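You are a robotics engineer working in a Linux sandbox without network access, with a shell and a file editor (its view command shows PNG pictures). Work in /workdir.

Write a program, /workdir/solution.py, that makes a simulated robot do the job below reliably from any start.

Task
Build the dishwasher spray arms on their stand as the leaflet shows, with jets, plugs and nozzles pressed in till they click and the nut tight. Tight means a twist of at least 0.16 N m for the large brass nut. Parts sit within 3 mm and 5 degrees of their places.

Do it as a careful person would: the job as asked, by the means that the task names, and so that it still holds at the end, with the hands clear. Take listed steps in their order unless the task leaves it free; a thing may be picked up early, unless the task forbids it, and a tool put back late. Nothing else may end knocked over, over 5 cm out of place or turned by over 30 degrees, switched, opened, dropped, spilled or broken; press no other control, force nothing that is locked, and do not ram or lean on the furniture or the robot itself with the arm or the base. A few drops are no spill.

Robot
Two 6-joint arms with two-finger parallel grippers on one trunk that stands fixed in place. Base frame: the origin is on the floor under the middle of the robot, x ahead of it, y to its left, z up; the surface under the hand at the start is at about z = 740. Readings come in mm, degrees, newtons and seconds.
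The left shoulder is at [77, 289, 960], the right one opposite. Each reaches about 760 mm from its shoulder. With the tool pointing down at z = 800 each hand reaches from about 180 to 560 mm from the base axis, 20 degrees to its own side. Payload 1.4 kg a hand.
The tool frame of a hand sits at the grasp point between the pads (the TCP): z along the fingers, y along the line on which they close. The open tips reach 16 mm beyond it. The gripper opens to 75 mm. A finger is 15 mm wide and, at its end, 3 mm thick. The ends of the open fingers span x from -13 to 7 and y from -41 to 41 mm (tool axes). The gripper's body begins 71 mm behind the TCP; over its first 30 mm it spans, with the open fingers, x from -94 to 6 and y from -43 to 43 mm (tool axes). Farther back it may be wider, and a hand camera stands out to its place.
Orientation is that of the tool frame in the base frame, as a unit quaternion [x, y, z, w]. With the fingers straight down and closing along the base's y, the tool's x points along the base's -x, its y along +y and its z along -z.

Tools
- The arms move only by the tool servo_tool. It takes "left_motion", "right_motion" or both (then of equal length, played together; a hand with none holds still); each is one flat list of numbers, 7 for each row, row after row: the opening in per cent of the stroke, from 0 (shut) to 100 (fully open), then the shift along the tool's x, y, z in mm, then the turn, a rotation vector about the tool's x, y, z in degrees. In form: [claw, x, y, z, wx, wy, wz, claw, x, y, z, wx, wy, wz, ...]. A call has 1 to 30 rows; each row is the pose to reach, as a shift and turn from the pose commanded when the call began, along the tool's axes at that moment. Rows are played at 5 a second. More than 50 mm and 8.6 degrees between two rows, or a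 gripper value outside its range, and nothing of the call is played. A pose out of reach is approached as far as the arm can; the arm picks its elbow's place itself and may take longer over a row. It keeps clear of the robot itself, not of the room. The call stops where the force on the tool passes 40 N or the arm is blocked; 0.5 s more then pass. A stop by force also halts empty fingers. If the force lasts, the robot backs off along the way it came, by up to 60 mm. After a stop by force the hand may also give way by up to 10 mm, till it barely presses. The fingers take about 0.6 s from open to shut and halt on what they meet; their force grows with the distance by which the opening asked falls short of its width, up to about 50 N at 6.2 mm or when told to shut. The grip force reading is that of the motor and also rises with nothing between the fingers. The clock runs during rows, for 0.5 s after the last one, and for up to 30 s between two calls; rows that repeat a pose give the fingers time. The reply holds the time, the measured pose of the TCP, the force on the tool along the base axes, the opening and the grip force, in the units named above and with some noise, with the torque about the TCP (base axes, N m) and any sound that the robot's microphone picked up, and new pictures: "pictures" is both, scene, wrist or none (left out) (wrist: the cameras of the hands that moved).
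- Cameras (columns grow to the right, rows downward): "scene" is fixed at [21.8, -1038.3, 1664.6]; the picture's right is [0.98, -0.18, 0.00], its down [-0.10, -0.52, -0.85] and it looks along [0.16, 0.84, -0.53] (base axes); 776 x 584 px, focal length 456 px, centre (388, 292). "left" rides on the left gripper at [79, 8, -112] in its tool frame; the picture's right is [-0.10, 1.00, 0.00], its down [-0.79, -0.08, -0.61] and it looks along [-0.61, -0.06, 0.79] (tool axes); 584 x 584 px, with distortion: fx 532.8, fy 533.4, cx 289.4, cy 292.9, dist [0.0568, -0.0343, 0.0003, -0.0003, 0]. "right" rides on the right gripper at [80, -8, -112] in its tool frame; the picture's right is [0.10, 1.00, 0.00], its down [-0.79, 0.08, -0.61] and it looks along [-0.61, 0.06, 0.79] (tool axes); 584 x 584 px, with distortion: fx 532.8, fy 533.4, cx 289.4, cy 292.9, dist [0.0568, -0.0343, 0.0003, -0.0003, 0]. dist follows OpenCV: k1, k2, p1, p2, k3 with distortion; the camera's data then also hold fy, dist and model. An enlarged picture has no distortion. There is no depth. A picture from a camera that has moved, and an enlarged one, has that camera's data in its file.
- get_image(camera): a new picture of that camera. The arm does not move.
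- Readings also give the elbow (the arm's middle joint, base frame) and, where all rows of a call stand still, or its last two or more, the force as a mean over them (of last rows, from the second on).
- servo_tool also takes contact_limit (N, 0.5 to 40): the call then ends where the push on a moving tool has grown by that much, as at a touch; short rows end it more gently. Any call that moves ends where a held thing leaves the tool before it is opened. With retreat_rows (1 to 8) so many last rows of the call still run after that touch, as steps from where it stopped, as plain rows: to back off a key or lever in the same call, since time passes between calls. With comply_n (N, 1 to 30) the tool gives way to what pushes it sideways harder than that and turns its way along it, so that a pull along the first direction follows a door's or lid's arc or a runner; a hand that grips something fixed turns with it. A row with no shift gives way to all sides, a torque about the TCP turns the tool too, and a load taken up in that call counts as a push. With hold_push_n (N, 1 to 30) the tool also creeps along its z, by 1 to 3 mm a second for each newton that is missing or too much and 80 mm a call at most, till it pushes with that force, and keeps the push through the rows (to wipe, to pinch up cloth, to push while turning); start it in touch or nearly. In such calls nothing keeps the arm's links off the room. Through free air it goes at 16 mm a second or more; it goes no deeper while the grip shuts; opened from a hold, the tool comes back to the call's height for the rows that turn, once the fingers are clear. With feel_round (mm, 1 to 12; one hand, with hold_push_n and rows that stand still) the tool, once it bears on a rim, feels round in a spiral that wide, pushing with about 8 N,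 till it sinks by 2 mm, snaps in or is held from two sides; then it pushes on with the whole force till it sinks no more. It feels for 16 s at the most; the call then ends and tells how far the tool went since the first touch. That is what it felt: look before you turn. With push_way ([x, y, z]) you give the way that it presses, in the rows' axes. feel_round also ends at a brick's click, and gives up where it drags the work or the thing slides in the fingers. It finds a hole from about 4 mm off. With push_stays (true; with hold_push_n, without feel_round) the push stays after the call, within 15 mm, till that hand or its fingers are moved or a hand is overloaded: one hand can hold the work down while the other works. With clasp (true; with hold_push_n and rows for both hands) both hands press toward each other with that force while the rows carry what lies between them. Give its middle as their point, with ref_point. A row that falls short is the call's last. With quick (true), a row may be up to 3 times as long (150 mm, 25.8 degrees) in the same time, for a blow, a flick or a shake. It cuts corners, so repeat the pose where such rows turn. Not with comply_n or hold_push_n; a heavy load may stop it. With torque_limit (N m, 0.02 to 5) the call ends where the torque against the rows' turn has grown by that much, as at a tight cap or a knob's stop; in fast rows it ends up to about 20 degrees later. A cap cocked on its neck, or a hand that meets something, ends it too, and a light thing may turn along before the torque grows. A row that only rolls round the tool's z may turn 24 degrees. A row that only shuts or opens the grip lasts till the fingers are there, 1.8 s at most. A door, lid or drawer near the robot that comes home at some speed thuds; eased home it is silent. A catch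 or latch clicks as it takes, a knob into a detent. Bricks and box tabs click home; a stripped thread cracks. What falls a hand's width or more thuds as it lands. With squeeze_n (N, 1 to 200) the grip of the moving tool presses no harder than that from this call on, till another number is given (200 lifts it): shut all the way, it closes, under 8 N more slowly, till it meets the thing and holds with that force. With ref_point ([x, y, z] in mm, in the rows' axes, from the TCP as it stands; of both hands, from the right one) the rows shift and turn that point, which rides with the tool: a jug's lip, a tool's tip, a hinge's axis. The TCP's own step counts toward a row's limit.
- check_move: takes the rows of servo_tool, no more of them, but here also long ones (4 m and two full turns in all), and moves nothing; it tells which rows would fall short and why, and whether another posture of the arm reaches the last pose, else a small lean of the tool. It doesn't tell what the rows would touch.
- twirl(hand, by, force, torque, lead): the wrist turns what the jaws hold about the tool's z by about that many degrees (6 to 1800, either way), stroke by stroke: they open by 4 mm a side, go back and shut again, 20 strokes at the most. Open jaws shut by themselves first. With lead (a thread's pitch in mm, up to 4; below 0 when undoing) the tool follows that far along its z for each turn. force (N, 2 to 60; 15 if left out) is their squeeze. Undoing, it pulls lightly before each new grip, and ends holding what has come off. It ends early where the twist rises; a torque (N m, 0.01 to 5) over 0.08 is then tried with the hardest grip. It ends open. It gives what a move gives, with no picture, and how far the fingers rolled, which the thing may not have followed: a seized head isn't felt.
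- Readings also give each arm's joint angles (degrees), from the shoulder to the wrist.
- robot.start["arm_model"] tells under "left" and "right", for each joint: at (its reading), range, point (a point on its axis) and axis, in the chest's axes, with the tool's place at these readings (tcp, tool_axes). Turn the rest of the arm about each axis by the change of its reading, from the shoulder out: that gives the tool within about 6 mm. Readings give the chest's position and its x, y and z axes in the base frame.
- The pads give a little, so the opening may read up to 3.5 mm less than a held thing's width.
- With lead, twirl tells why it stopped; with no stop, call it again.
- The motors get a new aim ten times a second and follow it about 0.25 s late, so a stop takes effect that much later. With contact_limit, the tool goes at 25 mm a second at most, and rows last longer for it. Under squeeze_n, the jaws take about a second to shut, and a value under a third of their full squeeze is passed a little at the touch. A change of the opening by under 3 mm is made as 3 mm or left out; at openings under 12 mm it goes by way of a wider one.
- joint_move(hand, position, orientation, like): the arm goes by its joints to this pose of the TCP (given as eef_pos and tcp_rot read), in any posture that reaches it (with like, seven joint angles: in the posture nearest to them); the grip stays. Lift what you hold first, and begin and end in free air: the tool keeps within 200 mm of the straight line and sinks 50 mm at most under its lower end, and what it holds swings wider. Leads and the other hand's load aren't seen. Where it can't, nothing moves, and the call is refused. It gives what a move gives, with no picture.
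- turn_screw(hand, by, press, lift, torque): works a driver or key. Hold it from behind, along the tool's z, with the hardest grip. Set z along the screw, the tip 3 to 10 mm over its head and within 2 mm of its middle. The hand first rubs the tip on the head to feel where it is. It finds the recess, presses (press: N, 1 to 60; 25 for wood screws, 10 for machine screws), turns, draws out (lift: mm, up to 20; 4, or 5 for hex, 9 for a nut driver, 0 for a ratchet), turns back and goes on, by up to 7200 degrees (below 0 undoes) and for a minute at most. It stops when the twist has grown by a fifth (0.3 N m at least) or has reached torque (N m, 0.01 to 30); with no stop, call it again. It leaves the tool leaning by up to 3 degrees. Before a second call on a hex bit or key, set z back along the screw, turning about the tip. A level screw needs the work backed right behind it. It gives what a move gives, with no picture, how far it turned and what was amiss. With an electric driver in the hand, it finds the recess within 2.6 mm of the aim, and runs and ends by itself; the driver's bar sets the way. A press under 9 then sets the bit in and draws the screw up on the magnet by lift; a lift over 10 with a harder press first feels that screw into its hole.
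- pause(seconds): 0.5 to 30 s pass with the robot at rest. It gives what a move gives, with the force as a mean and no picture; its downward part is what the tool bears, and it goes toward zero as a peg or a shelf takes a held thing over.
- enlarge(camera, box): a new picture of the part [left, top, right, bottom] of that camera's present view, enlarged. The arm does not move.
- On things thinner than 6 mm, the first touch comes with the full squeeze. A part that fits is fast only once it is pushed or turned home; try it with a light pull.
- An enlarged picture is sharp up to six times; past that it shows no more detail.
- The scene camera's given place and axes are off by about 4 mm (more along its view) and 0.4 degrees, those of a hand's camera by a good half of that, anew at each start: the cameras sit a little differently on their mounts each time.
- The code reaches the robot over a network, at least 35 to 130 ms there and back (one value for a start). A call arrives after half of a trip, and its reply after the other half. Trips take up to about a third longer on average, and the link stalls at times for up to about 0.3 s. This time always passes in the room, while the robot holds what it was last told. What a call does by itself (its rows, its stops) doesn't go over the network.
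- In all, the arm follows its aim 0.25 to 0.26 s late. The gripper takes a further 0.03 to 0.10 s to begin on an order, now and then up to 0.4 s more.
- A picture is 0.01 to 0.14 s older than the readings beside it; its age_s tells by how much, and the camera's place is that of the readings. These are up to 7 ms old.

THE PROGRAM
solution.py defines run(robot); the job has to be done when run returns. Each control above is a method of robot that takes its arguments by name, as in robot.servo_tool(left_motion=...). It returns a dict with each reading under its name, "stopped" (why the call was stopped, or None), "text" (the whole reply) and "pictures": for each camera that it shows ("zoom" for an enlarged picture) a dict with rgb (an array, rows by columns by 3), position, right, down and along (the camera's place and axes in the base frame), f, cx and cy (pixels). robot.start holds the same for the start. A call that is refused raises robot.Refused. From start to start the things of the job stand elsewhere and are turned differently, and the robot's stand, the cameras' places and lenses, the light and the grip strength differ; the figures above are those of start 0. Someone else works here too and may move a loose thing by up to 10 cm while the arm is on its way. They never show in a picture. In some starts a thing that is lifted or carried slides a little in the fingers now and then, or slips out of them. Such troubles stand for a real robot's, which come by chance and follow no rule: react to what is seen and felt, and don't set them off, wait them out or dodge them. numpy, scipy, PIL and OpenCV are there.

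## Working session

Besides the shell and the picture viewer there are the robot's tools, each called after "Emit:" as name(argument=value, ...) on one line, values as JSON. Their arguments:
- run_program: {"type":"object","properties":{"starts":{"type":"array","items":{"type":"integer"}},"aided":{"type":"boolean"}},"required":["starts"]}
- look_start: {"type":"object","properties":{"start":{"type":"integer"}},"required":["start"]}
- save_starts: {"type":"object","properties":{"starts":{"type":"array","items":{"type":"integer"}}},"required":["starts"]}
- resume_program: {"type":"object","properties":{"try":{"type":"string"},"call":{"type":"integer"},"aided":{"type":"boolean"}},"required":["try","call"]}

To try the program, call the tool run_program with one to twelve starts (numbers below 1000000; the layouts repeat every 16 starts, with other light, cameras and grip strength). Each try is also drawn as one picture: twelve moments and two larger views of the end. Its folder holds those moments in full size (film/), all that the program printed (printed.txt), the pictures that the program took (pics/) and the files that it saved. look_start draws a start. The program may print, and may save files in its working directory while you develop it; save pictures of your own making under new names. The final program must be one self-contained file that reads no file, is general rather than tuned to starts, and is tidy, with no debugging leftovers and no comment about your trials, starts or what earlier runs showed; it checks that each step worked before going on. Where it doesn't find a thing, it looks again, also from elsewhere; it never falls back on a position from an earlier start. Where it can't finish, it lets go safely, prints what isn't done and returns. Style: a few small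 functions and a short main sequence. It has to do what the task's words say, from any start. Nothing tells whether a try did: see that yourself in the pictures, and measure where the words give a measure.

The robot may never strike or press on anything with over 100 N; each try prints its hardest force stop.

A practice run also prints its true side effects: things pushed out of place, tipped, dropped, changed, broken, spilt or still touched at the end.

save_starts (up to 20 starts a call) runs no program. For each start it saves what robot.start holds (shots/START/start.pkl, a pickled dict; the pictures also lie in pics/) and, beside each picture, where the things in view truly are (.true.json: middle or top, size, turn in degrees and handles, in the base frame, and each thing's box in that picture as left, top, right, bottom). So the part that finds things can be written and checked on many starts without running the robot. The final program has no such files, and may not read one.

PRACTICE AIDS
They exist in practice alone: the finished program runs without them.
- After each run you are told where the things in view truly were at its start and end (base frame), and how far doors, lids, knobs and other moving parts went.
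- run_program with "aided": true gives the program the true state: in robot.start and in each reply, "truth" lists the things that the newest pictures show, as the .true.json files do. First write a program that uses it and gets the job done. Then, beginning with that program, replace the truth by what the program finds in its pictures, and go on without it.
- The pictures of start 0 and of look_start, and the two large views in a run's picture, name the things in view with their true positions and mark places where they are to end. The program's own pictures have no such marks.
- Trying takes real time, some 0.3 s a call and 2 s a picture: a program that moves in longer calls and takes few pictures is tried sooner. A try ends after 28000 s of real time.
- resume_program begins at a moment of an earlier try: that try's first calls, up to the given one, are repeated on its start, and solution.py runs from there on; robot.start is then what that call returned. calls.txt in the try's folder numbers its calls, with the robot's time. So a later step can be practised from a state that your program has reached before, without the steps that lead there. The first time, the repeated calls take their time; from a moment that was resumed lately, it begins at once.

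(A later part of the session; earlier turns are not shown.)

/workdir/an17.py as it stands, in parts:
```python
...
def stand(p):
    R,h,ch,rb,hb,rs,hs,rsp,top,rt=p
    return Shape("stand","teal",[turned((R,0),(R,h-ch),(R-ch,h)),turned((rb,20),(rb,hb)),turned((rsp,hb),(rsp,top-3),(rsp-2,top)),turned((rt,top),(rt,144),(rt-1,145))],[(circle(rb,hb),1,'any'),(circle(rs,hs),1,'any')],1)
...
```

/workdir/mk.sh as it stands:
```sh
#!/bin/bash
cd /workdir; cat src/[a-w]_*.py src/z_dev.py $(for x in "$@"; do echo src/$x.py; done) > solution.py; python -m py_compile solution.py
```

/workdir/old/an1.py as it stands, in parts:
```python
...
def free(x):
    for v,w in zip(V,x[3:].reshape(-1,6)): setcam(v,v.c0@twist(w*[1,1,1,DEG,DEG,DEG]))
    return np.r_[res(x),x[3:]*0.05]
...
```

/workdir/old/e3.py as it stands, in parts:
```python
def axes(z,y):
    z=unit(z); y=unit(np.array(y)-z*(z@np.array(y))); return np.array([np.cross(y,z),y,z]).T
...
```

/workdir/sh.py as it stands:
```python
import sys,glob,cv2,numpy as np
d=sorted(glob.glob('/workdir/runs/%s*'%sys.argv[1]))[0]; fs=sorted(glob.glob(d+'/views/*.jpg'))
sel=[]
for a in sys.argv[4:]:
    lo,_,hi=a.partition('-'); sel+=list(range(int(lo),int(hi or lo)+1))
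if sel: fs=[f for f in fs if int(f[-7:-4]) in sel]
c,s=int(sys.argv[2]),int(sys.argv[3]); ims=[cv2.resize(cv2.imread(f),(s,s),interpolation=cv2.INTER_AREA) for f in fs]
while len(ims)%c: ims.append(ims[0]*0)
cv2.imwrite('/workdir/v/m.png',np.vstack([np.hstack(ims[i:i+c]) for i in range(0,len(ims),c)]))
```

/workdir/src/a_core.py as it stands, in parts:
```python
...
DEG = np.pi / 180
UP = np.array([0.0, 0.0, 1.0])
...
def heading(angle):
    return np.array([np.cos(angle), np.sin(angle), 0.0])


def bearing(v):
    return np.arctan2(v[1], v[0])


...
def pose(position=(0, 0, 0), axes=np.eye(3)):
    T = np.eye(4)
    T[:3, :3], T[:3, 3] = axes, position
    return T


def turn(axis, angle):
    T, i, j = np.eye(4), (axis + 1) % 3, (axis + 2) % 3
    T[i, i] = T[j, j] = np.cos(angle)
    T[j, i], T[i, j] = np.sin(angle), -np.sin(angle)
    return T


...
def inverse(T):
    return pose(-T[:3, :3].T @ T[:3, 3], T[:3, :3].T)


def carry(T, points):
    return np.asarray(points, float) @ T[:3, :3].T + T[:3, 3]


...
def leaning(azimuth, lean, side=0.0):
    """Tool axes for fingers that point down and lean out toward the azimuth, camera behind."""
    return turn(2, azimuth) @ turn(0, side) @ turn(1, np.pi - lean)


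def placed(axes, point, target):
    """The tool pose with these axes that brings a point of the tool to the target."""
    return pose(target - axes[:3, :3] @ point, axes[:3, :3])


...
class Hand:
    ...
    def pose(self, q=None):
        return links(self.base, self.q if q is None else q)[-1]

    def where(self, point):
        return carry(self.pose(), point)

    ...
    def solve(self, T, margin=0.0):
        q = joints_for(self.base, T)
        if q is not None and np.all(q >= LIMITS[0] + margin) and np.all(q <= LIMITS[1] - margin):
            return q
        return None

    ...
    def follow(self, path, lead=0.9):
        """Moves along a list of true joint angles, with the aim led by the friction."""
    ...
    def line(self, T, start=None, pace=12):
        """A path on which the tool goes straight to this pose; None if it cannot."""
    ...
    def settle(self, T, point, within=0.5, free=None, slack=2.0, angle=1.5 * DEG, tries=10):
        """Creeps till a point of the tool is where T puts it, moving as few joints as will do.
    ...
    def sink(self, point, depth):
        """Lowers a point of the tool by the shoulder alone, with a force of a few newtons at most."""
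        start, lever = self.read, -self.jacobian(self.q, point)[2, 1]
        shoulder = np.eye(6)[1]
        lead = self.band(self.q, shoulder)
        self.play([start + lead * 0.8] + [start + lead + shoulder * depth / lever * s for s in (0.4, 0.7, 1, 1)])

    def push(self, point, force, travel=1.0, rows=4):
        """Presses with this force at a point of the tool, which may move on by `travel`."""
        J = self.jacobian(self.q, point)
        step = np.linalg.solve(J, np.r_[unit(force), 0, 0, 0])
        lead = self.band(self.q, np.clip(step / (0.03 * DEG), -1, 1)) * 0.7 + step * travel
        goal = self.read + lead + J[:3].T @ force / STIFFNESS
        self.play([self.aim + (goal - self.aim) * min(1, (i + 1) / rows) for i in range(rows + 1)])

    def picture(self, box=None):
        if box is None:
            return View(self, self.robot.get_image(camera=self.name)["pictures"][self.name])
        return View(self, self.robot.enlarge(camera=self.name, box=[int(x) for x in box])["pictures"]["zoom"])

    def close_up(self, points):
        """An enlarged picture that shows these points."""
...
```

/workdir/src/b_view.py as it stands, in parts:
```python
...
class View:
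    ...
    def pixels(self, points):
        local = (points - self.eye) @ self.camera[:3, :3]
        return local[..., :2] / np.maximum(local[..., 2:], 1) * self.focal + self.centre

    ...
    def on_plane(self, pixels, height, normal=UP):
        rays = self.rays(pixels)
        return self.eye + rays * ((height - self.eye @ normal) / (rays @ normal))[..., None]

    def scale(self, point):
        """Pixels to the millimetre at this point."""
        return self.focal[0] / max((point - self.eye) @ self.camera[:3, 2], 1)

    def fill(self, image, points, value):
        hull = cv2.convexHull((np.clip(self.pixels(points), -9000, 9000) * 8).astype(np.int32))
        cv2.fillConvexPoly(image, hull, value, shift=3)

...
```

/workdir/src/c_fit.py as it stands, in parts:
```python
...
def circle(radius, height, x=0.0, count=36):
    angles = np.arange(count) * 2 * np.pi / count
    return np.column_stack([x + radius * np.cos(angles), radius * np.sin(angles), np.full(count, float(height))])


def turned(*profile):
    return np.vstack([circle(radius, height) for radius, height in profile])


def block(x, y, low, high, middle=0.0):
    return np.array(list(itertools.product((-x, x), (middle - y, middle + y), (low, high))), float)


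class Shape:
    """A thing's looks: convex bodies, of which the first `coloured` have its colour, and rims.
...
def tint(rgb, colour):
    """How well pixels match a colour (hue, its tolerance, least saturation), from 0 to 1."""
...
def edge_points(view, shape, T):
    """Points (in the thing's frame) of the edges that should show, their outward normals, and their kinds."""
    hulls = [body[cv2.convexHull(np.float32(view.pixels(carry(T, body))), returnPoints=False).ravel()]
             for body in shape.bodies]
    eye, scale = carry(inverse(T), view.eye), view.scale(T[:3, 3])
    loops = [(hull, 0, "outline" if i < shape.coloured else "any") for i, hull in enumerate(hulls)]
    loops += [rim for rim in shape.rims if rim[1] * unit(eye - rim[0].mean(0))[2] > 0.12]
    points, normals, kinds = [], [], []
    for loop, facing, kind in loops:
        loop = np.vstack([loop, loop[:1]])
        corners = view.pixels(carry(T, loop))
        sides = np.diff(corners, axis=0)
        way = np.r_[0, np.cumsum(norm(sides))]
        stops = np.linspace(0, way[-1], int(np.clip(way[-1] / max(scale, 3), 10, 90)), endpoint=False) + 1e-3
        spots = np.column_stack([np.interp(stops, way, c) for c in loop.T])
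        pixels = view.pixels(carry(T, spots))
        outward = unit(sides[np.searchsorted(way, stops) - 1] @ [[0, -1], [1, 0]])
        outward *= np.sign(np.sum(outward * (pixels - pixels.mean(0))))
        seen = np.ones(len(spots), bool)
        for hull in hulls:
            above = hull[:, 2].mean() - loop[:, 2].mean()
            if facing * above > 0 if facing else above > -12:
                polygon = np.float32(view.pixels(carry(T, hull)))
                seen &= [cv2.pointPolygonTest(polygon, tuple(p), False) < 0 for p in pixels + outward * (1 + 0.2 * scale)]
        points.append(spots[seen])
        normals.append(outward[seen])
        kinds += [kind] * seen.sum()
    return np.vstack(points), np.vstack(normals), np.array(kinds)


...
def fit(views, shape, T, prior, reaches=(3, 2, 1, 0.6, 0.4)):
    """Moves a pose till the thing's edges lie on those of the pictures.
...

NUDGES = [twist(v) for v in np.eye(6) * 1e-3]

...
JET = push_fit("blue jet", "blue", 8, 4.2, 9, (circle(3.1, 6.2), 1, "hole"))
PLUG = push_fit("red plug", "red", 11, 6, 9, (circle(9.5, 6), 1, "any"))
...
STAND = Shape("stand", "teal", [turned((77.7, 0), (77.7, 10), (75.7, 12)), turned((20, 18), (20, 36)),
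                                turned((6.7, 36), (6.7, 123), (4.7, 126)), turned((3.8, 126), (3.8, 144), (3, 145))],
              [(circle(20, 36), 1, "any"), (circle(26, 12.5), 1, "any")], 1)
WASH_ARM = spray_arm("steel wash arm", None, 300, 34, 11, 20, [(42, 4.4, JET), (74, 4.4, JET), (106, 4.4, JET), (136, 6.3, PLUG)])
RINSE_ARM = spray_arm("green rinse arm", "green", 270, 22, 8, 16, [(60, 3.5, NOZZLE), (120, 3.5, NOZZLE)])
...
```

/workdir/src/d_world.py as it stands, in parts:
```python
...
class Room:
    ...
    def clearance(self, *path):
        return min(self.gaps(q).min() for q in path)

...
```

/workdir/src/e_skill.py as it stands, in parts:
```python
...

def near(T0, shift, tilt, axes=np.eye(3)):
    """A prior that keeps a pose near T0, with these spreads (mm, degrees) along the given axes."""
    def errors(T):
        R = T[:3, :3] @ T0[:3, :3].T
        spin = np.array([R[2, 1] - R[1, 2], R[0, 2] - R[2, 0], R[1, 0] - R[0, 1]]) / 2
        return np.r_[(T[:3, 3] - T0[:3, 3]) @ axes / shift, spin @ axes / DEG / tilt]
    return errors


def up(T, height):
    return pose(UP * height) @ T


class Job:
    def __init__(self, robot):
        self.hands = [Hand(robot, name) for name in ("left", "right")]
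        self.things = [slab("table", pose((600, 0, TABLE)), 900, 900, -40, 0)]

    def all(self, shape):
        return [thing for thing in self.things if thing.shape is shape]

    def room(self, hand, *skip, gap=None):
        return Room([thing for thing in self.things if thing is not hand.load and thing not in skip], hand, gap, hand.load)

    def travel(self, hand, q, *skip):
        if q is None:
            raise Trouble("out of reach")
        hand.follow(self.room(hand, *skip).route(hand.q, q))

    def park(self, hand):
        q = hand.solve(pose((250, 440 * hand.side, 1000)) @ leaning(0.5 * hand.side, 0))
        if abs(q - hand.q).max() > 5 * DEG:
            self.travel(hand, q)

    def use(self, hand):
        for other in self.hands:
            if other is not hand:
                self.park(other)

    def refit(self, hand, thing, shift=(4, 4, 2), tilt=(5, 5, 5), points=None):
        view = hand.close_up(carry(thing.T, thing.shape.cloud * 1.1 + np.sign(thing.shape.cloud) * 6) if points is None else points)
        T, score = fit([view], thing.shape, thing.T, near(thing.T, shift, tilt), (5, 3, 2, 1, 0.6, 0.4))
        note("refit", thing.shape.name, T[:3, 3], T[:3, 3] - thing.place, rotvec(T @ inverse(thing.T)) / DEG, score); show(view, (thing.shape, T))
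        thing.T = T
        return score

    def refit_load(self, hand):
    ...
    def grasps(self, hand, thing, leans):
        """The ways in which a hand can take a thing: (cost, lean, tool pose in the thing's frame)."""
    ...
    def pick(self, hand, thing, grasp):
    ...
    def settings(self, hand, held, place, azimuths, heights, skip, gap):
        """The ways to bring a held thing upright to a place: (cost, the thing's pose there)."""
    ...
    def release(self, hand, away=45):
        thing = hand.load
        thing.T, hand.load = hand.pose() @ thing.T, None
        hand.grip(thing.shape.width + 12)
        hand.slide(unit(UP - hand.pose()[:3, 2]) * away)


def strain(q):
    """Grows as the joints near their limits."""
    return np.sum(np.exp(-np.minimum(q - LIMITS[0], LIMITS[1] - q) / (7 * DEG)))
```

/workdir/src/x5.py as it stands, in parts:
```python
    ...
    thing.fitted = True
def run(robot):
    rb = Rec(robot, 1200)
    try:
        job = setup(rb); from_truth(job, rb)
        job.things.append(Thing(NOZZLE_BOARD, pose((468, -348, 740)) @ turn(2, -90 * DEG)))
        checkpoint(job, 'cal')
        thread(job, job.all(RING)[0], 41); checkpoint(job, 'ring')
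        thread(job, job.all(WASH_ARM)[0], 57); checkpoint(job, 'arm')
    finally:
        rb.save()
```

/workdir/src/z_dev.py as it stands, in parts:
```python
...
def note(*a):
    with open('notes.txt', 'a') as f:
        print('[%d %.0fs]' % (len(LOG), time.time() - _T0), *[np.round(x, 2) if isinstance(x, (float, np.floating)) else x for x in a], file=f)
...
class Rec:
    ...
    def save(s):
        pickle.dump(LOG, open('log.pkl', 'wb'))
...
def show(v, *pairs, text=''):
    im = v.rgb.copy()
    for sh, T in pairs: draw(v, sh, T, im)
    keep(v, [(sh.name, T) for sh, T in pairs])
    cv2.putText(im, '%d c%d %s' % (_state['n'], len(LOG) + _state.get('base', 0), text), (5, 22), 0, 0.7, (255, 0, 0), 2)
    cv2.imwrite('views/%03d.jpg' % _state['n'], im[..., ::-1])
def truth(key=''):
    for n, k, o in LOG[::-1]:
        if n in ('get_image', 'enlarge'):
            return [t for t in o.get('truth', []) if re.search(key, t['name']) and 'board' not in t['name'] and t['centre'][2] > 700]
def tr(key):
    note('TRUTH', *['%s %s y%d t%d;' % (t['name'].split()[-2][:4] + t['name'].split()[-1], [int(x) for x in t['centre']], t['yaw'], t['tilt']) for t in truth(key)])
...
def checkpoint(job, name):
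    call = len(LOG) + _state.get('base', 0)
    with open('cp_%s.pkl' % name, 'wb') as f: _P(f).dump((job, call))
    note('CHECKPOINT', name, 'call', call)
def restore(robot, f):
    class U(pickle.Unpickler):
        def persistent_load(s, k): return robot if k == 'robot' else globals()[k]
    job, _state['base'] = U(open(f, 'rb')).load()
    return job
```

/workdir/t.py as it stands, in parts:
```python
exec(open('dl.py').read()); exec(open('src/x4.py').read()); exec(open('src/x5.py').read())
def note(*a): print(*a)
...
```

Emit:
run_program(starts=[0], aided=true)

```text
start 0: the program ran to its end; ended at 161 s after 98 calls; force stops 0; side effects: none; picture: runs/010_start0/film.png
truly, at the start (base frame, mm): spray arm stand middle [532.0, -80.0, 812.0], turned 69.0 degrees; white bearing ring middle [462.0, -483.0, 745.0], turned -6.0 degrees; steel wash arm middle [388.0, -60.0, 765.0], turned -90.0 degrees; orange spacer middle [407.0, -417.0, 763.0], turned 139.0 degrees; green rinse arm middle [325.0, -60.0, 762.0], turned -90.0 degrees; white bearing ring middle [596.0, -492.0, 745.0], turned -46.0 degrees; blue wash jet middle [502.0, 267.0, 756.0], turned -151.0 degrees; red end plug middle [433.0, 153.0, 758.0], turned -26.0 degrees; red end plug middle [332.0, 195.0, 750.0], turned 69.0 degrees; yellow rinse nozzle middle [335.0, -339.0, 747.0], turned 101.0 degrees; yellow rinse nozzle middle [359.0, -438.0, 747.0], turned 58.0 degrees; yellow rinse nozzle middle [562.0, -270.0, 755.0], turned -163.0 degrees; yellow rinse nozzle middle [463.0, -312.0, 755.0], turned 164.0 degrees; large brass nut middle [471.0, -257.0, 755.0], turned 147.0 degrees; arm rest board middle [358.0, -60.0, 747.0], turned -90.0 degrees; wash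 jet board middle [471.0, 233.0, 750.0], turned -93.0 degrees
truly, at the end (base frame, mm): spray arm stand middle [532.0, -80.0, 812.0], turned 69.0 degrees; steel wash arm middle [532.0, -80.0, 801.0], turned -130.0 degrees; orange spacer middle [407.0, -417.0, 763.0], turned 139.0 degrees; green rinse arm middle [325.0, -60.0, 762.0], turned -90.0 degrees; white bearing ring middle [596.0, -492.0, 745.0], turned -46.0 degrees; blue wash jet middle [600.0, 256.0, 748.0], turned 111.0 degrees; blue wash jet middle [502.0, 267.0, 756.0], turned -151.0 degrees; blue wash jet middle [566.0, 290.0, 756.0], turned -176.0 degrees; red end plug middle [433.0, 153.0, 758.0], turned -26.0 degrees; red end plug middle [332.0, 195.0, 750.0], turned 69.0 degrees; yellow rinse nozzle middle [335.0, -339.0, 747.0], turned 101.0 degrees; yellow rinse nozzle middle [359.0, -438.0, 747.0], turned 58.0 degrees; yellow rinse nozzle middle [562.0, -270.0, 755.0], turned -163.0 degrees; yellow rinse nozzle middle [463.0, -312.0, 755.0], turned 164.0 degrees; large brass nut middle [471.0, -257.0, 755.0], turned 147.0 degrees; arm rest board middle [358.0, -60.0, 747.0], turned -90.0 degrees
truly, parts that move: brown carton back bottom flap turns from 90 (shut) to 0 (open) degrees: 0 at the start, 0 to 0 on the way, 0 at the end
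```

```bash
cd /workdir; tail -n +21 runs/010_start0/notes.txt | cut -c1-230; python sh.py 010 6 300
```

```text
[35 77s] lands [ 1.47 -0.25  7.02]
[40 80s] settled 0.41 5.85 [ 2.92 -1.53  5.55]
[41 82s] gripped 32.2 [ 2.72 -1.63  7.34] [-4.55  0.   16.45]
[43 85s] load white ring [-1.68 -0.01 16.18] [-4.55  0.   16.45] [0.25 5.35 0.32] 0.81
[43 85s] TRUTH bearring [466, -484, 783] y-16 t2; bearring [596, -492, 745] y-46 t0;
[46 97s] load white ring [-3.19  0.64 19.9 ] [-1.68 -0.01 16.18] [-0.65 -4.59 -0.52] 0.55
[47 99s] refit stand [531.82 -80.64 741.6 ] [-0.18 -0.64  2.1 ] [ 0.11 -0.13  0.01] 0.17
[50 102s] settle 0.71
[51 103s] TRUTH armstand [532, -80, 812] y69 t0; bearring [531, -81, 905] y-110 t9; bearring [596, -492, 745] y-46 t0;
[52 105s] down 130 [ -0.62  -1.17 126.86] [-0.3, 1.3, 1.8]
[53 107s] TRUTH armstand [532, -80, 812] y69 t0; bearring [530, -81, 875] y-110 t9; bearring [596, -492, 745] y-46 t0;
[54 109s] down 100 [  1.52   0.94 103.36] [0.4, 1.2, 1.3]
[55 111s] TRUTH armstand [532, -80, 812] y69 t0; bearring [532, -80, 852] y-110 t9; bearring [596, -492, 745] y-46 t0;
[56 113s] down 70 [ 1.36  0.44 70.7 ] [0.8, 1.4, 2.1]
[57 115s] TRUTH armstand [532, -80, 812] y69 t0; bearring [532, -80, 819] y-110 t9; bearring [596, -492, 745] y-46 t0;
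[58 117s] down 43 [ 1.26 -0.34 44.96] [-0.5, -0.2, 1.9]
[59 119s] TRUTH armstand [532, -80, 812] y69 t0; bearring [532, -80, 794] y-110 t9; bearring [596, -492, 745] y-46 t0;
[62 123s] refit white ring [533.78 -78.62 783.94] [-0.32  2.17 -2.86] [0.01 0.71 0.18] 0.71
[62 123s] TRUTH armstand [532, -80, 812] y69 t0; bearring [533, -80, 785] y-109 t0; bearring [596, -492, 745] y-46 t0;
[62 123s] CHECKPOINT ring call 62
[62 124s] plans [(np.float64(0.11), 'right', 40), (np.float64(0.11), 'right', 45), (np.float64(0.14), 'right', 35), (np.float64(0.25), 'left', 45), (np.float64(0.53), 'right', 30), (np.float64(0.77), 'right', -20), (np.float64(0.8
[64 130s] refit steel wash arm [387.96 -57.04 763.65] [-0.04  2.96 -1.35] [-0.16  2.27 -0.33] 0.78
[69 134s] lands [1.13 0.11 1.68]
[70 134s] settled 0.42 0.74 [ 0.28 -0.21  0.68]
[71 136s] gripped 39.6 [ 0.27 -0.03  0.76] [2.13 0.   8.52]
[73 139s] load steel wash arm [2.22 0.29 6.74] [2.13 0.   8.52] [ 0.53 -0.07 -0.37] 0.83
[73 139s] TRUTH armstand [532, -80, 812] y69 t0; washarm [380, -64, 793] y-90 t3; rinsarm [325, -60, 762] y-90 t0;
[75 145s] load steel wash arm [2.13 0.37 6.95] [2.22 0.29 6.74] [-0.14 -0.02  0.11] 0.79
[76 146s] refit stand [530.41 -80.33 740.19] [-1.42  0.31 -1.41] [-0.04 -0.1   0.  ] 0.03
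[86 155s] settle 3.01
[87 156s] TRUTH armstand [532, -80, 812] y69 t0; washarm [526, -84, 900] y-130 t1; rinsarm [325, -60, 762] y-90 t0; armleaflet [755, 11, 873] y-88 t0;
[88 158s] down 130 [  3.58   1.04 129.8 ] [2.0, 0.0, 0.3]
[89 160s] TRUTH armstand [532, -80, 812] y69 t0; washarm [532, -80, 871] y-130 t1; rinsarm [325, -60, 762] y-90 t0;
[90 162s] down 100 [  3.34   1.57 100.77] [2.2, 0.9, 0.9]
[91 164s] TRUTH armstand [532, -80, 812] y69 t0; washarm [532, -80, 842] y-130 t2; rinsarm [325, -60, 762] y-90 t0;
[92 166s] down 70 [ 2.92  1.53 69.81] [1.1, 0.7, 1.4]
[93 168s] TRUTH armstand [532, -80, 812] y69 t0; washarm [532, -80, 812] y-130 t2; rinsarm [325, -60, 762] y-90 t0;
[94 171s] down 59 [ 3.2   1.22 59.69] [0.5, 0.8, 3.2]
[95 172s] TRUTH armstand [532, -80, 812] y69 t0; washarm [532, -80, 801] y-130 t2; rinsarm [325, -60, 762] y-90 t0; armleaflet [755, 11, 873] y-88 t0;
[98 176s] refit steel wash arm [533.9  -77.79 799.69] [-0.21  1.56  0.83] [-0.03  1.94 -0.  ] 0.54
[98 176s] TRUTH armstand [532, -80, 812] y69 t0; washarm [532, -80, 801] y-130 t0; rinsarm [325, -60, 762] y-90 t0;
[98 176s] CHECKPOINT arm call 98
```

View /workdir/v/m.png

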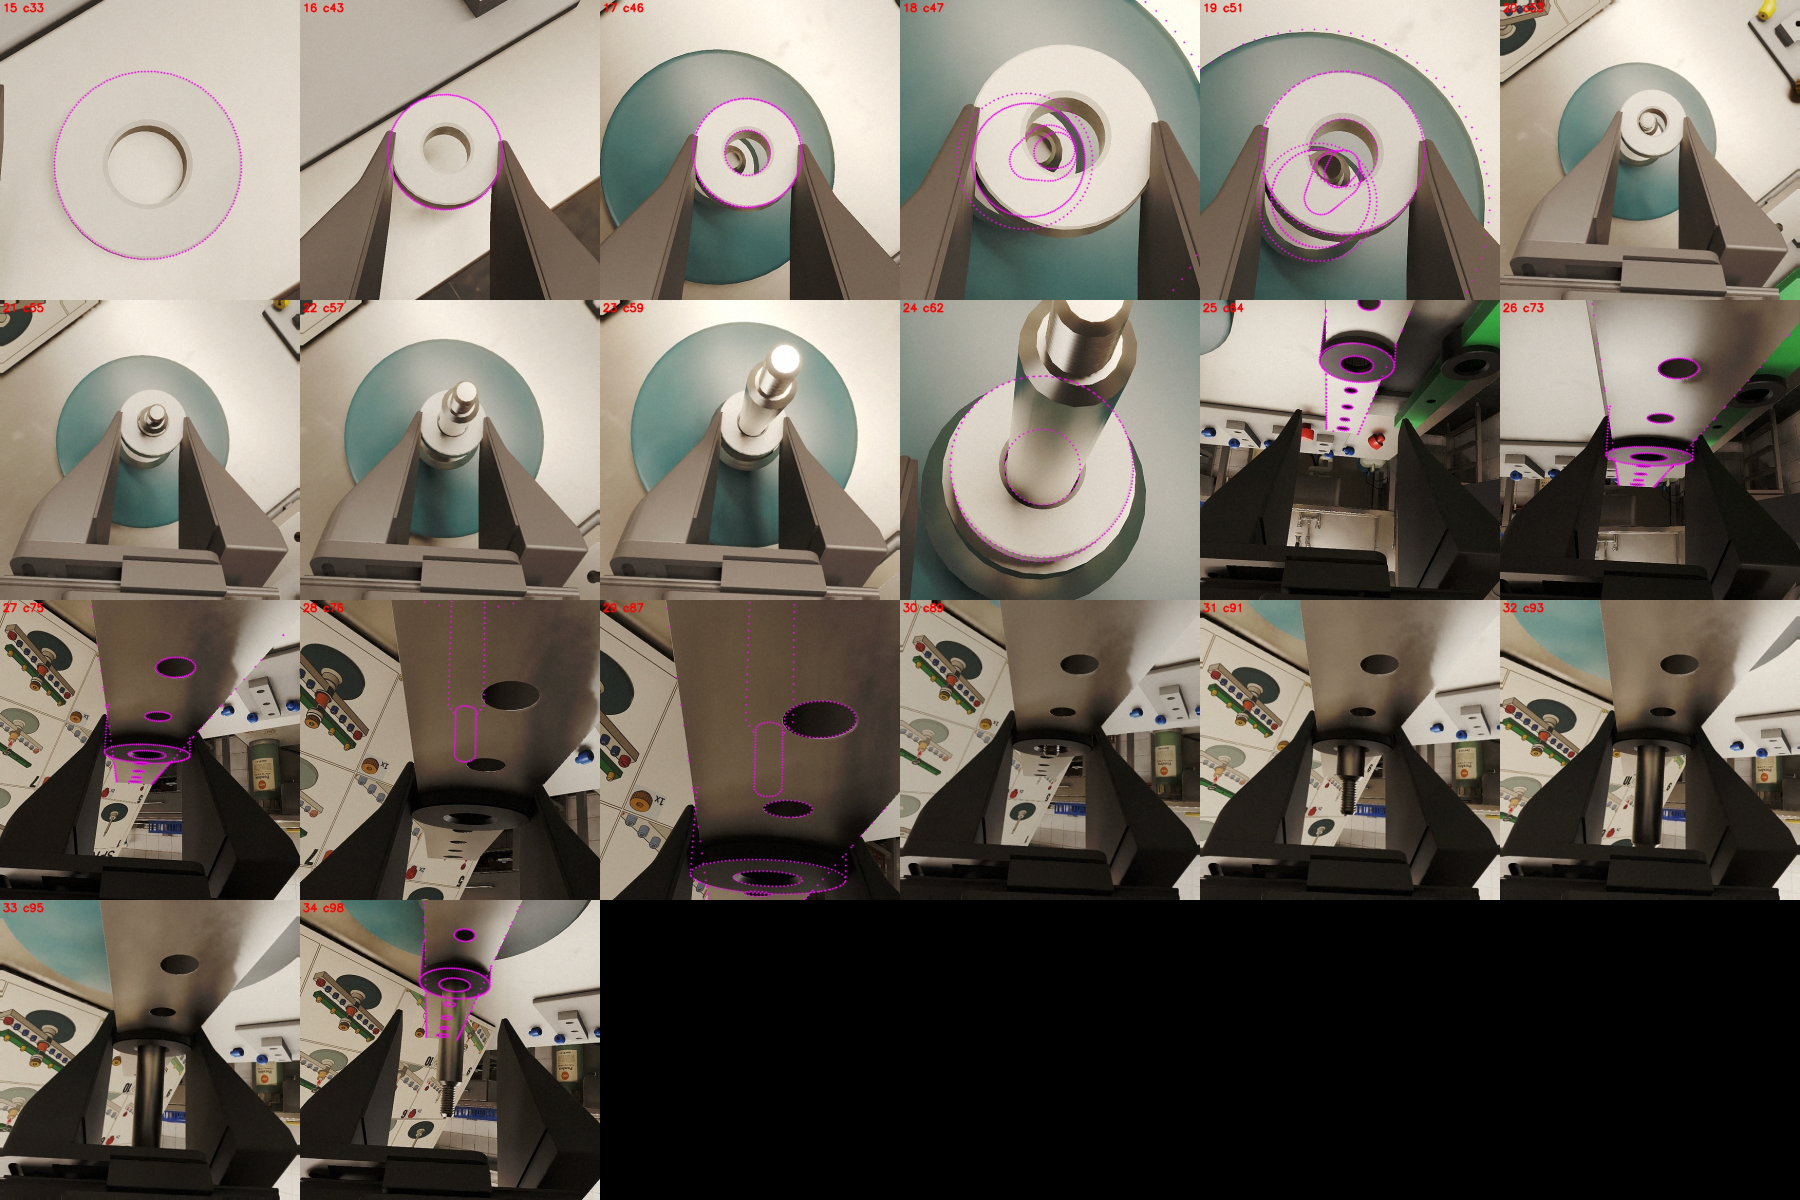

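```bash
cd /workdir; python - <<'E'
s=open('src/c_fit.py').read()
a=s.index('STAND = '); b=s.index('WASH_ARM = ')
s=s[:a]+'''STAND = Shape("stand", "teal", [turned((77.7, 0), (77.7, 12), (75.7, 14)), turned((20, 20), (20, 40)),
                                turned((6.7, 40), (6.7, 127), (4.7, 130)), turned((3.8, 130), (3.8, 144), (3, 145))],
              [(circle(20, 40), 1, "any"), (circle(26, 14.5), 1, "any")], 1)
'''+s[b:]
s=s.replace('''        for hull in hulls:
            above = hull[:, 2].mean() - loop[:, 2].mean()
''','''        for hull, body in zip(hulls, shape.bodies):
            above = (body[:, 2].min() + body[:, 2].max()) / 2 - loop[:, 2].mean()
''')
s=s.replace('''NUDGES = [''','''def near(T0, shift, tilt, axes=np.eye(3)):
    """A prior that keeps a pose near T0, with these spreads (mm, degrees) along the given axes."""
    def errors(T):
        R = T[:3, :3] @ T0[:3, :3].T
        spin = np.array([R[2, 1] - R[1, 2], R[0, 2] - R[2, 0], R[1, 0] - R[0, 1]]) / 2
        return np.r_[(T[:3, 3] - T0[:3, 3]) @ axes / shift, spin @ axes / DEG / tilt]
    return errors


def silhouette(view, shape, T):
    image = np.zeros(view.free.shape, np.uint8)
    for body in shape.bodies[:shape.coloured]:
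        view.fill(image, carry(T, body), 1)
    return image


def recognise(view, shape, point):
    """The pose of a coloured part that lies about here, whichever way up, and how well it fits."""
    window = np.zeros(view.free.shape, np.uint8)
    cv2.circle(window, tuple(int(c) for c in view.pixels(point)), int(view.scale(point) * (shape.radius + 14)), 1, -1)
    mask = (tint(view.smooth, shape.colour) > 0.5) & (view.free * window > 0)
    if mask.sum() < 20:
        return pose(point), 0
    middle = view.on_plane(np.argwhere(mask).mean(0)[::-1], point[2])

    def overlap(T):
        inside = silhouette(view, shape, T) * view.free > 0
        return np.sum(inside & mask) / np.sum(inside | mask)

    guesses = [pose(middle) @ turn(2, yaw * DEG) @ turn(1, tilt * DEG) @ pose(-UP * (shape.top + shape.bottom) / 4)
               for tilt, yaws in ((0, [0]), (180, [0]), (90, range(0, 360, 30)), (60, range(0, 360, 30))) for yaw in yaws]
    fits = [fit([view], shape, T, near(T, (5, 5, 4), (15, 15, 15))) for T in sorted(guesses, key=overlap)[-7:]]
    return max(((T, score * overlap(T) ** 0.5) for T, score in fits), key=lambda found: found[1])


NUDGES = [''')
open('src/c_fit.py','w').write(s)
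s=open('src/e_skill.py').read()
a=s.index('def near('); b=s.index('def up(')
s=s[:a]+s[b:]
open('src/e_skill.py','w').write(s)
s=open('src/x5.py').read()
s=s[:s.index('def run(')]
open('src/x5.py','w').write(s)
E
cat > src/x6.py <<'E'
def overhead(job, hand, point, distance=210):
    room = job.room(hand); best = []
    for az, lean, side in itertools.product(range(-90, 91, 15), (-30, -15, 0, 15), (0,)):
        R = leaning(bearing(point - hand.base) + az * DEG, lean * DEG)
        q = hand.solve(placed(R, hand.mount[:3, 3] + (hand.mount @ turn(0, 0.25))[:3, 2] * distance, point), 4 * DEG)
        if q is not None and room.clearance(q) > 15: best.append((strain(q) + 0.3 * abs(q - hand.q).max() + lean / 60, q))
    job.travel(hand, min(best, key=lambda b: b[0])[1])
def swing(job, hand, arm, start, end):
    hub = arm.place; way = np.sign(end - start); R0 = 115; lag = way * 21 / R0
    az = bearing(hub - hand.base)
    def T(a, h=0): return placed(leaning(az, 35 * DEG), np.array([2, 0, 13.]), hub + heading(a - lag) * R0 + UP * (h - 3))
    hand.gap = 0
    job.travel(hand, hand.solve(T(start - way * 0.12, 40)))
    hand.follow(hand.line(T(start - way * 0.12)))
    angles = np.linspace(start - way * 0.12, end, int(abs(end - start) / (4 * DEG)))
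    hand.follow([hand.solve(T(a)) for a in angles])
    note('swing', end / DEG, bearing(hand.where((2, 0, 13)) - hub) / DEG + lag / DEG)
    show(hand.picture()); tr('wash arm|stand')
    hand.follow(hand.line(T(end - way * 0.08)) + hand.line(T(end - way * 0.08, 50), hand.solve(T(end - way * 0.08))))
    show(hand.picture()); tr('wash arm|stand')
    arm.T = pose(hub) @ turn(2, end)
def run(robot):
    rb = Rec(robot, 1200)
    try:
        job = restore(rb, '/workdir/runs/010_start0/cp_arm.pkl'); L, R = job.hands
        arm = job.all(WASH_ARM)[0]; stand = job.all(STAND)[0]; stand.T = pose((532, -80, 740))
        arm.T = pose(stand.place + UP * 61) @ turn(2, -130 * DEG)
        job.use(L)
        swing(job, L, arm, 230 * DEG, 150 * DEG)
        overhead(job, L, arm.place + heading(150 * DEG) * 50)
        job.refit(L, arm, (3, 3, 2), (1, 1, 30)); tr('wash arm')
        for jet in job.all(JET) + job.all(PLUG):
            overhead(job, L, jet.place)
            v = L.close_up(jet.place + block(25, 25, -10, 10))
            jet.T, s = recognise(v, jet.shape, jet.place); show(v, (jet.shape, jet.T), text='%.2f' % s); note(jet.place, jet.T[:3, 2], s)
        checkpoint(job, 'a')
    finally:
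        rb.save()
E
./mk.sh x4 x5 x6
```

```text
(no output)
```

Emit:
resume_program(try="010_start0", call=98, aided=true)

```text
start 0: the program crashed; ended at 166 s after 1 calls; force stops 0; side effects: none; picture: runs/011_start0/film.png
truly, at the start (base frame, mm): spray arm stand middle [532.0, -80.0, 812.0], turned 69.0 degrees; white bearing ring middle [462.0, -483.0, 745.0], turned -6.0 degrees; steel wash arm middle [388.0, -60.0, 765.0], turned -90.0 degrees; orange spacer middle [407.0, -417.0, 763.0], turned 139.0 degrees; green rinse arm middle [325.0, -60.0, 762.0], turned -90.0 degrees; white bearing ring middle [596.0, -492.0, 745.0], turned -46.0 degrees; blue wash jet middle [502.0, 267.0, 756.0], turned -151.0 degrees; red end plug middle [433.0, 153.0, 758.0], turned -26.0 degrees; red end plug middle [332.0, 195.0, 750.0], turned 69.0 degrees; yellow rinse nozzle middle [335.0, -339.0, 747.0], turned 101.0 degrees; yellow rinse nozzle middle [359.0, -438.0, 747.0], turned 58.0 degrees; yellow rinse nozzle middle [562.0, -270.0, 755.0], turned -163.0 degrees; yellow rinse nozzle middle [463.0, -312.0, 755.0], turned 164.0 degrees; large brass nut middle [471.0, -257.0, 755.0], turned 147.0 degrees; arm rest board middle [358.0, -60.0, 747.0], turned -90.0 degrees; wash jet board middle [471.0, 233.0, 750.0], turned -93.0 degrees
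truly, at the end (base frame, mm): spray arm stand middle [532.0, -80.0, 812.0], turned 69.0 degrees; steel wash arm middle [532.0, -80.0, 801.0], turned -130.0 degrees; orange spacer middle [407.0, -417.0, 763.0], turned 139.0 degrees; green rinse arm middle [325.0, -60.0, 762.0], turned -90.0 degrees; white bearing ring middle [596.0, -492.0, 745.0], turned -46.0 degrees; blue wash jet middle [600.0, 256.0, 748.0], turned 111.0 degrees; blue wash jet middle [502.0, 267.0, 756.0], turned -151.0 degrees; blue wash jet middle [566.0, 290.0, 756.0], turned -176.0 degrees; red end plug middle [433.0, 153.0, 758.0], turned -26.0 degrees; red end plug middle [332.0, 195.0, 750.0], turned 69.0 degrees; yellow rinse nozzle middle [335.0, -339.0, 747.0], turned 101.0 degrees; yellow rinse nozzle middle [359.0, -438.0, 747.0], turned 58.0 degrees; yellow rinse nozzle middle [562.0, -270.0, 755.0], turned -163.0 degrees; yellow rinse nozzle middle [463.0, -312.0, 755.0], turned 164.0 degrees; large brass nut middle [471.0, -257.0, 755.0], turned 147.0 degrees; rinse nozzle board middle [470.0, -350.0, 750.0], turned -90.0 degrees
Traceback (most recent call last):
  File "solution.py", line 1059, in run
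    swing(job, L, arm, 230 * DEG, 150 * DEG)
    ~~~~~^^^^^^^^^^^^^^^^^^^^^^^^^^^^^^^^^^^
  File "solution.py", line 1043, in swing
    job.travel(hand, hand.solve(T(start - way * 0.12, 40)))
    ~~~~~~~~~~^^^^^^^^^^^^^^^^^^^^^^^^^^^^^^^^^^^^^^^^^^^^^
  File "solution.py", line 800, in travel
    raise Trouble("out of reach")
<run_path>.Trouble: out of reach
```

```bash
cd /workdir; python - <<'E'
s=open('src/x6.py').read()
s=s.replace("R0 = 115; lag = way * 21 / R0","R0 = 80; lag = way * 21 / R0").replace("leaning(az, 35 * DEG)","leaning(az, 45 * DEG)").replace("start - way * 0.12","start - way * 0.2").replace("end - way * 0.08","end - way * 0.12")
open('src/x6.py','w').write(s)
E
./mk.sh x4 x5 x6; cat > t.py <<'E'
exec(open('solution.py').read())
class R: pass
job=restore(None,'runs/010_start0/cp_arm.pkl'); hand=job.hands[0]; hub=np.array([532,-80,801.]); az=bearing(hub-hand.base)
for a in range(260,60,-20):
    print(a,hand.solve(placed(leaning(az,45*DEG),np.array([2,0,13.]),hub+heading(a*DEG)*80+UP*37)) is not None,end='; ')
E
python t.py
```

```text
260 True; 240 True; 220 True; 200 True; 180 True; 160 True; 140 True; 120 True; 100 True; 80 True; 
```

Emit:
resume_program(try="010_start0", call=98, aided=true)

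```text
start 0: the program crashed; ended at 184 s after 8 calls; force stops 0; side effects: none; picture: runs/012_start0/film.png
truly, at the start (base frame, mm): spray arm stand middle [532.0, -80.0, 812.0], turned 69.0 degrees; white bearing ring middle [462.0, -483.0, 745.0], turned -6.0 degrees; steel wash arm middle [388.0, -60.0, 765.0], turned -90.0 degrees; orange spacer middle [407.0, -417.0, 763.0], turned 139.0 degrees; green rinse arm middle [325.0, -60.0, 762.0], turned -90.0 degrees; white bearing ring middle [596.0, -492.0, 745.0], turned -46.0 degrees; blue wash jet middle [502.0, 267.0, 756.0], turned -151.0 degrees; red end plug middle [433.0, 153.0, 758.0], turned -26.0 degrees; red end plug middle [332.0, 195.0, 750.0], turned 69.0 degrees; yellow rinse nozzle middle [335.0, -339.0, 747.0], turned 101.0 degrees; yellow rinse nozzle middle [359.0, -438.0, 747.0], turned 58.0 degrees; yellow rinse nozzle middle [562.0, -270.0, 755.0], turned -163.0 degrees; yellow rinse nozzle middle [463.0, -312.0, 755.0], turned 164.0 degrees; large brass nut middle [471.0, -257.0, 755.0], turned 147.0 degrees; arm rest board middle [358.0, -60.0, 747.0], turned -90.0 degrees; wash jet board middle [471.0, 233.0, 750.0], turned -93.0 degrees
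truly, at the end (base frame, mm): spray arm stand middle [532.0, -80.0, 812.0], turned 69.0 degrees; white bearing ring middle [532.0, -80.0, 785.0], turned -139.0 degrees; steel wash arm middle [532.0, -80.0, 801.0], turned 147.0 degrees; orange spacer middle [407.0, -417.0, 763.0], turned 139.0 degrees; green rinse arm middle [325.0, -60.0, 762.0], turned -90.0 degrees; white bearing ring middle [596.0, -492.0, 745.0], turned -46.0 degrees; blue wash jet middle [600.0, 256.0, 748.0], turned 111.0 degrees; blue wash jet middle [502.0, 267.0, 756.0], turned -151.0 degrees; blue wash jet middle [566.0, 290.0, 756.0], turned -176.0 degrees; red end plug middle [332.0, 195.0, 750.0], turned 69.0 degrees; yellow rinse nozzle middle [335.0, -339.0, 747.0], turned 101.0 degrees; yellow rinse nozzle middle [359.0, -438.0, 747.0], turned 58.0 degrees; yellow rinse nozzle middle [562.0, -270.0, 755.0], turned -163.0 degrees; yellow rinse nozzle middle [463.0, -312.0, 755.0], turned 164.0 degrees; large brass nut middle [471.0, -257.0, 755.0], turned 147.0 degrees; arm rest board middle [358.0, -60.0, 747.0], turned -90.0 degrees
Traceback (most recent call last):
  File "solution.py", line 1060, in run
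    overhead(job, L, arm.place + heading(150 * DEG) * 50)
    ~~~~~~~~^^^^^^^^^^^^^^^^^^^^^^^^^^^^^^^^^^^^^^^^^^^^^
  File "solution.py", line 1037, in overhead
    job.travel(hand, min(best, key=lambda b: b[0])[1])
                     ~~~^^^^^^^^^^^^^^^^^^^^^^^^^^
ValueError: min() iterable argument is empty
```

```bash
cd /workdir; python - <<'E'
s=open('src/x6.py').read()
s=s[:s.index('def run(')]
s=s.replace("for az, lean, side in itertools.product(range(-90, 91, 15), (-30, -15, 0, 15), (0,)):","for az, lean, side in itertools.product(range(-90, 91, 15), (-30, -15, 0, 15, 30), (0,)):").replace("room.clearance(q) > 15","room.clearance(q) > 10")
s+='''
def plan_insert(job, thing, arm, hole):
    best = []; place = carry(arm.T, hole) + UP * 6
    for hand in job.hands:
        ways = job.grasps(hand, thing, range(-65, -15, 5))
        for lean in set(w[1] for w in ways):
            cost, _, grasp = [w for w in ways if w[1] == lean][0]
            s = job.settings(hand, inverse(grasp), place, bearing(arm.T[:3, 1]) + np.r_[-30:31:10, 150:211:10] * DEG, (6, 40), [thing], thing.shape.width + 5)
            if s: best.append((cost + s[0][0] + (lean / 50) ** 2, hand, lean, grasp, s[0][1]))
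    best.sort(key=lambda b: b[0]); note('plans', [(round(float(b[0]), 2), b[1].name, b[2]) for b in best])
    return best[0]
def hover(job, thing, arm, hole, off=(0, 0, 0)):
    cost, hand, lean, grasp, goal = plan_insert(job, thing, arm, hole)
    job.pick(hand, thing, grasp); tr(thing.shape.name[-3:])
    tip = lambda: carry(thing.T, UP * thing.shape.bottom)
    def tool(shift):
        return placed(goal @ inverse(thing.T), tip(), carry(arm.T, hole) + shift + off)
    job.travel(hand, hand.solve(tool(UP * 14)))
    for height in (6, 2.5):
        job.refit_load(hand)
        job.refit(hand, arm, (2, 2, 1.5), (0.7, 0.7, 3), carry(arm.T, hole + block(50, 25, 0, 0)))
        arc = hand.arc(tip())
        note('settle', hand.settle(tool(arc / arc[2] * height), tip(), 0.35, arc, 1.2), arc)
    job.refit_load(hand)
    job.refit(hand, arm, (2, 2, 1.5), (0.7, 0.7, 3), carry(arm.T, hole + block(50, 25, 0, 0)))
    note('tip rel hole', hand.where(tip()) - carry(arm.T, hole), 'axis', (hand.pose() @ thing.T)[:3, 2]); tr('wash arm|' + thing.shape.name[-3:])
    return hand, tip()
def status(job, hand, tip, arm, hole, text):
    p = carry(arm.T, hole); v = hand.close_up(p + block(35, 35, 0, 10)); show(v, text=text)
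    note(text, hand.where(tip) - p, hand.reply[hand.name + '_wrist_force'], hand.opening, (hand.aim - hand.read) / DEG)
    note('    ', *['%s %s y%d t%d;' % (t['name'].split()[-1], [int(x) for x in t['centre']], t['yaw'], t['tilt']) for t in truth('arm|jet|plug|nozzle') if 'leaf' not in t['name'] and 'rinse arm' not in t['name'] and (t['centre'][2] > 790)])
'''
open('src/x6.py','w').write(s)
E
cat > src/x7.py <<'E'
def run(robot):
    rb = Rec(robot, 1200)
    try:
        job = restore(rb, '/workdir/runs/010_start0/cp_arm.pkl'); L, R = job.hands
        arm = job.all(WASH_ARM)[0]; stand = job.all(STAND)[0]; stand.T = pose((532, -80, 740))
        arm.T = pose(stand.place + UP * 61) @ turn(2, -130 * DEG)
        job.use(L)
        swing(job, L, arm, 230 * DEG, 150 * DEG)
        job.refit(L, arm, (3, 3, 2), (1, 1, 30)); tr('wash arm')
        for jet in job.all(JET) + job.all(PLUG):
            overhead(job, L, jet.place)
            v = L.close_up(jet.place + block(25, 25, -10, 10))
            jet.T, s = recognise(v, jet.shape, jet.place); show(v, (jet.shape, jet.T), text='%.2f' % s); note(jet.place, jet.T[:3, 2], s)
        checkpoint(job, 'a')
        jet = job.all(JET)[-1]; hole = np.array([74., 0, 7])
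        hand, tip = hover(job, jet, arm, hole); checkpoint(job, 'hover')
        hand.sink(tip, 9); status(job, hand, tip, arm, hole, 'sink')
        for F in (5, 10, 15, 20):
            hand.push(tip, -UP * F); status(job, hand, tip, arm, hole, 'push %d' % F)
        job.release(hand); status(job, hand, tip, arm, hole, 'released')
    except Exception as e:
        import traceback; note(traceback.format_exc()[-700:])
    finally:
        rb.save()
E
./mk.sh x4 x5 x6 x7
```

```text
(no output)
```

Emit:
resume_program(try="010_start0", call=98, aided=true)

```text
start 0: the program ran to its end; ended at 205 s after 19 calls; force stops 0; side effects: none; picture: runs/013_start0/film.png
truly, at the start (base frame, mm): spray arm stand middle [532.0, -80.0, 812.0], turned 69.0 degrees; white bearing ring middle [462.0, -483.0, 745.0], turned -6.0 degrees; steel wash arm middle [388.0, -60.0, 765.0], turned -90.0 degrees; orange spacer middle [407.0, -417.0, 763.0], turned 139.0 degrees; green rinse arm middle [325.0, -60.0, 762.0], turned -90.0 degrees; white bearing ring middle [596.0, -492.0, 745.0], turned -46.0 degrees; blue wash jet middle [502.0, 267.0, 756.0], turned -151.0 degrees; red end plug middle [433.0, 153.0, 758.0], turned -26.0 degrees; red end plug middle [332.0, 195.0, 750.0], turned 69.0 degrees; yellow rinse nozzle middle [335.0, -339.0, 747.0], turned 101.0 degrees; yellow rinse nozzle middle [359.0, -438.0, 747.0], turned 58.0 degrees; yellow rinse nozzle middle [562.0, -270.0, 755.0], turned -163.0 degrees; yellow rinse nozzle middle [463.0, -312.0, 755.0], turned 164.0 degrees; large brass nut middle [471.0, -257.0, 755.0], turned 147.0 degrees; arm rest board middle [358.0, -60.0, 747.0], turned -90.0 degrees; wash jet board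 middle [471.0, 233.0, 750.0], turned -93.0 degrees
truly, at the end (base frame, mm): spray arm stand middle [532.0, -80.0, 812.0], turned 69.0 degrees; steel wash arm middle [532.0, -80.0, 801.0], turned 147.0 degrees; orange spacer middle [407.0, -417.0, 763.0], turned 139.0 degrees; green rinse arm middle [325.0, -60.0, 762.0], turned -90.0 degrees; white bearing ring middle [596.0, -492.0, 745.0], turned -46.0 degrees; red end plug middle [332.0, 195.0, 750.0], turned 69.0 degrees; yellow rinse nozzle middle [335.0, -339.0, 747.0], turned 101.0 degrees; yellow rinse nozzle middle [359.0, -438.0, 747.0], turned 58.0 degrees; yellow rinse nozzle middle [562.0, -270.0, 755.0], turned -163.0 degrees; yellow rinse nozzle middle [463.0, -312.0, 755.0], turned 164.0 degrees; large brass nut middle [471.0, -257.0, 755.0], turned 147.0 degrees; wash jet board middle [471.0, 233.0, 750.0], turned -93.0 degrees; arm rest board middle [358.0, -60.0, 747.0], turned -90.0 degrees; brown carton back bottom flap middle [339.0, 100.0, 521.0], turned to 0.0 degrees (shut 90.0, open 0.0); rinse nozzle board middle [470.0, -350.0, 750.0], turned -90.0 degrees; spray arm leaflet middle [755.0, 11.0, 873.0], turned -88.0 degrees
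truly, parts that move: brown carton back bottom flap turns from 90 (shut) to 0 (open) degrees: 0 at the start, 0 to 0 on the way, 0 at the end
```

```bash
cd /workdir; cat runs/013_start0/notes.txt | grep -v "^.*TRUTH wash" | cut -c1-200; python sh.py 013 7 260; tail -2 runs/013_start0/calls.txt
```

```text
[5 22s] swing 150.0 148.85
[6 24s] TRUTH armstand [532, -80, 812] y69 t0; washarm [532, -80, 801] y147 t0;
[8 30s] TRUTH armstand [532, -80, 812] y69 t0; washarm [532, -80, 801] y147 t0;
[9 31s] refit steel wash arm [533.23 -79.03 800.45] [ 1.23  0.97 -0.55] [ 0.52  0.27 -3.79] 0.68
[11 40s] [499.58 272.68 750.97] [-0.47  0.88 -0.03] 0.83
[13 47s] [598.82 258.12 744.28] [-0.94 -0.35  0.01] 0.67
[15 52s] [569.   288.17 752.86] [ 0.07 -1.   -0.  ] 0.79
[17 58s] [432.65 155.32 761.76] [0.01 0.   1.  ] 0.92
[19 63s] [334.84 201.66 752.47] [0.66 0.57 0.5 ] 0.84
[19 63s] CHECKPOINT a call 117
[19 63s] plans []
[19 63s] Traceback (most recent call last):
  File "solution.py", line 1098, in run
    hand, tip = hover(job, jet, arm, hole); checkpoint(job, 'hover')
                ~~~~~^^^^^^^^^^^^^^^^^^^^^
  File "solution.py", line 1064, in hover
    cost, hand, lean, grasp, goal = plan_insert(job, thing, arm, hole)
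                                    ~~~~~~~~~~~^^^^^^^^^^^^^^^^^^^^^^^
  File "solution.py", line 1062, in plan_insert
    return best[0]
           ~~~~^^^
IndexError: list index out of range

116 204.6 s servo_tool
117 204.7 s enlarge
```

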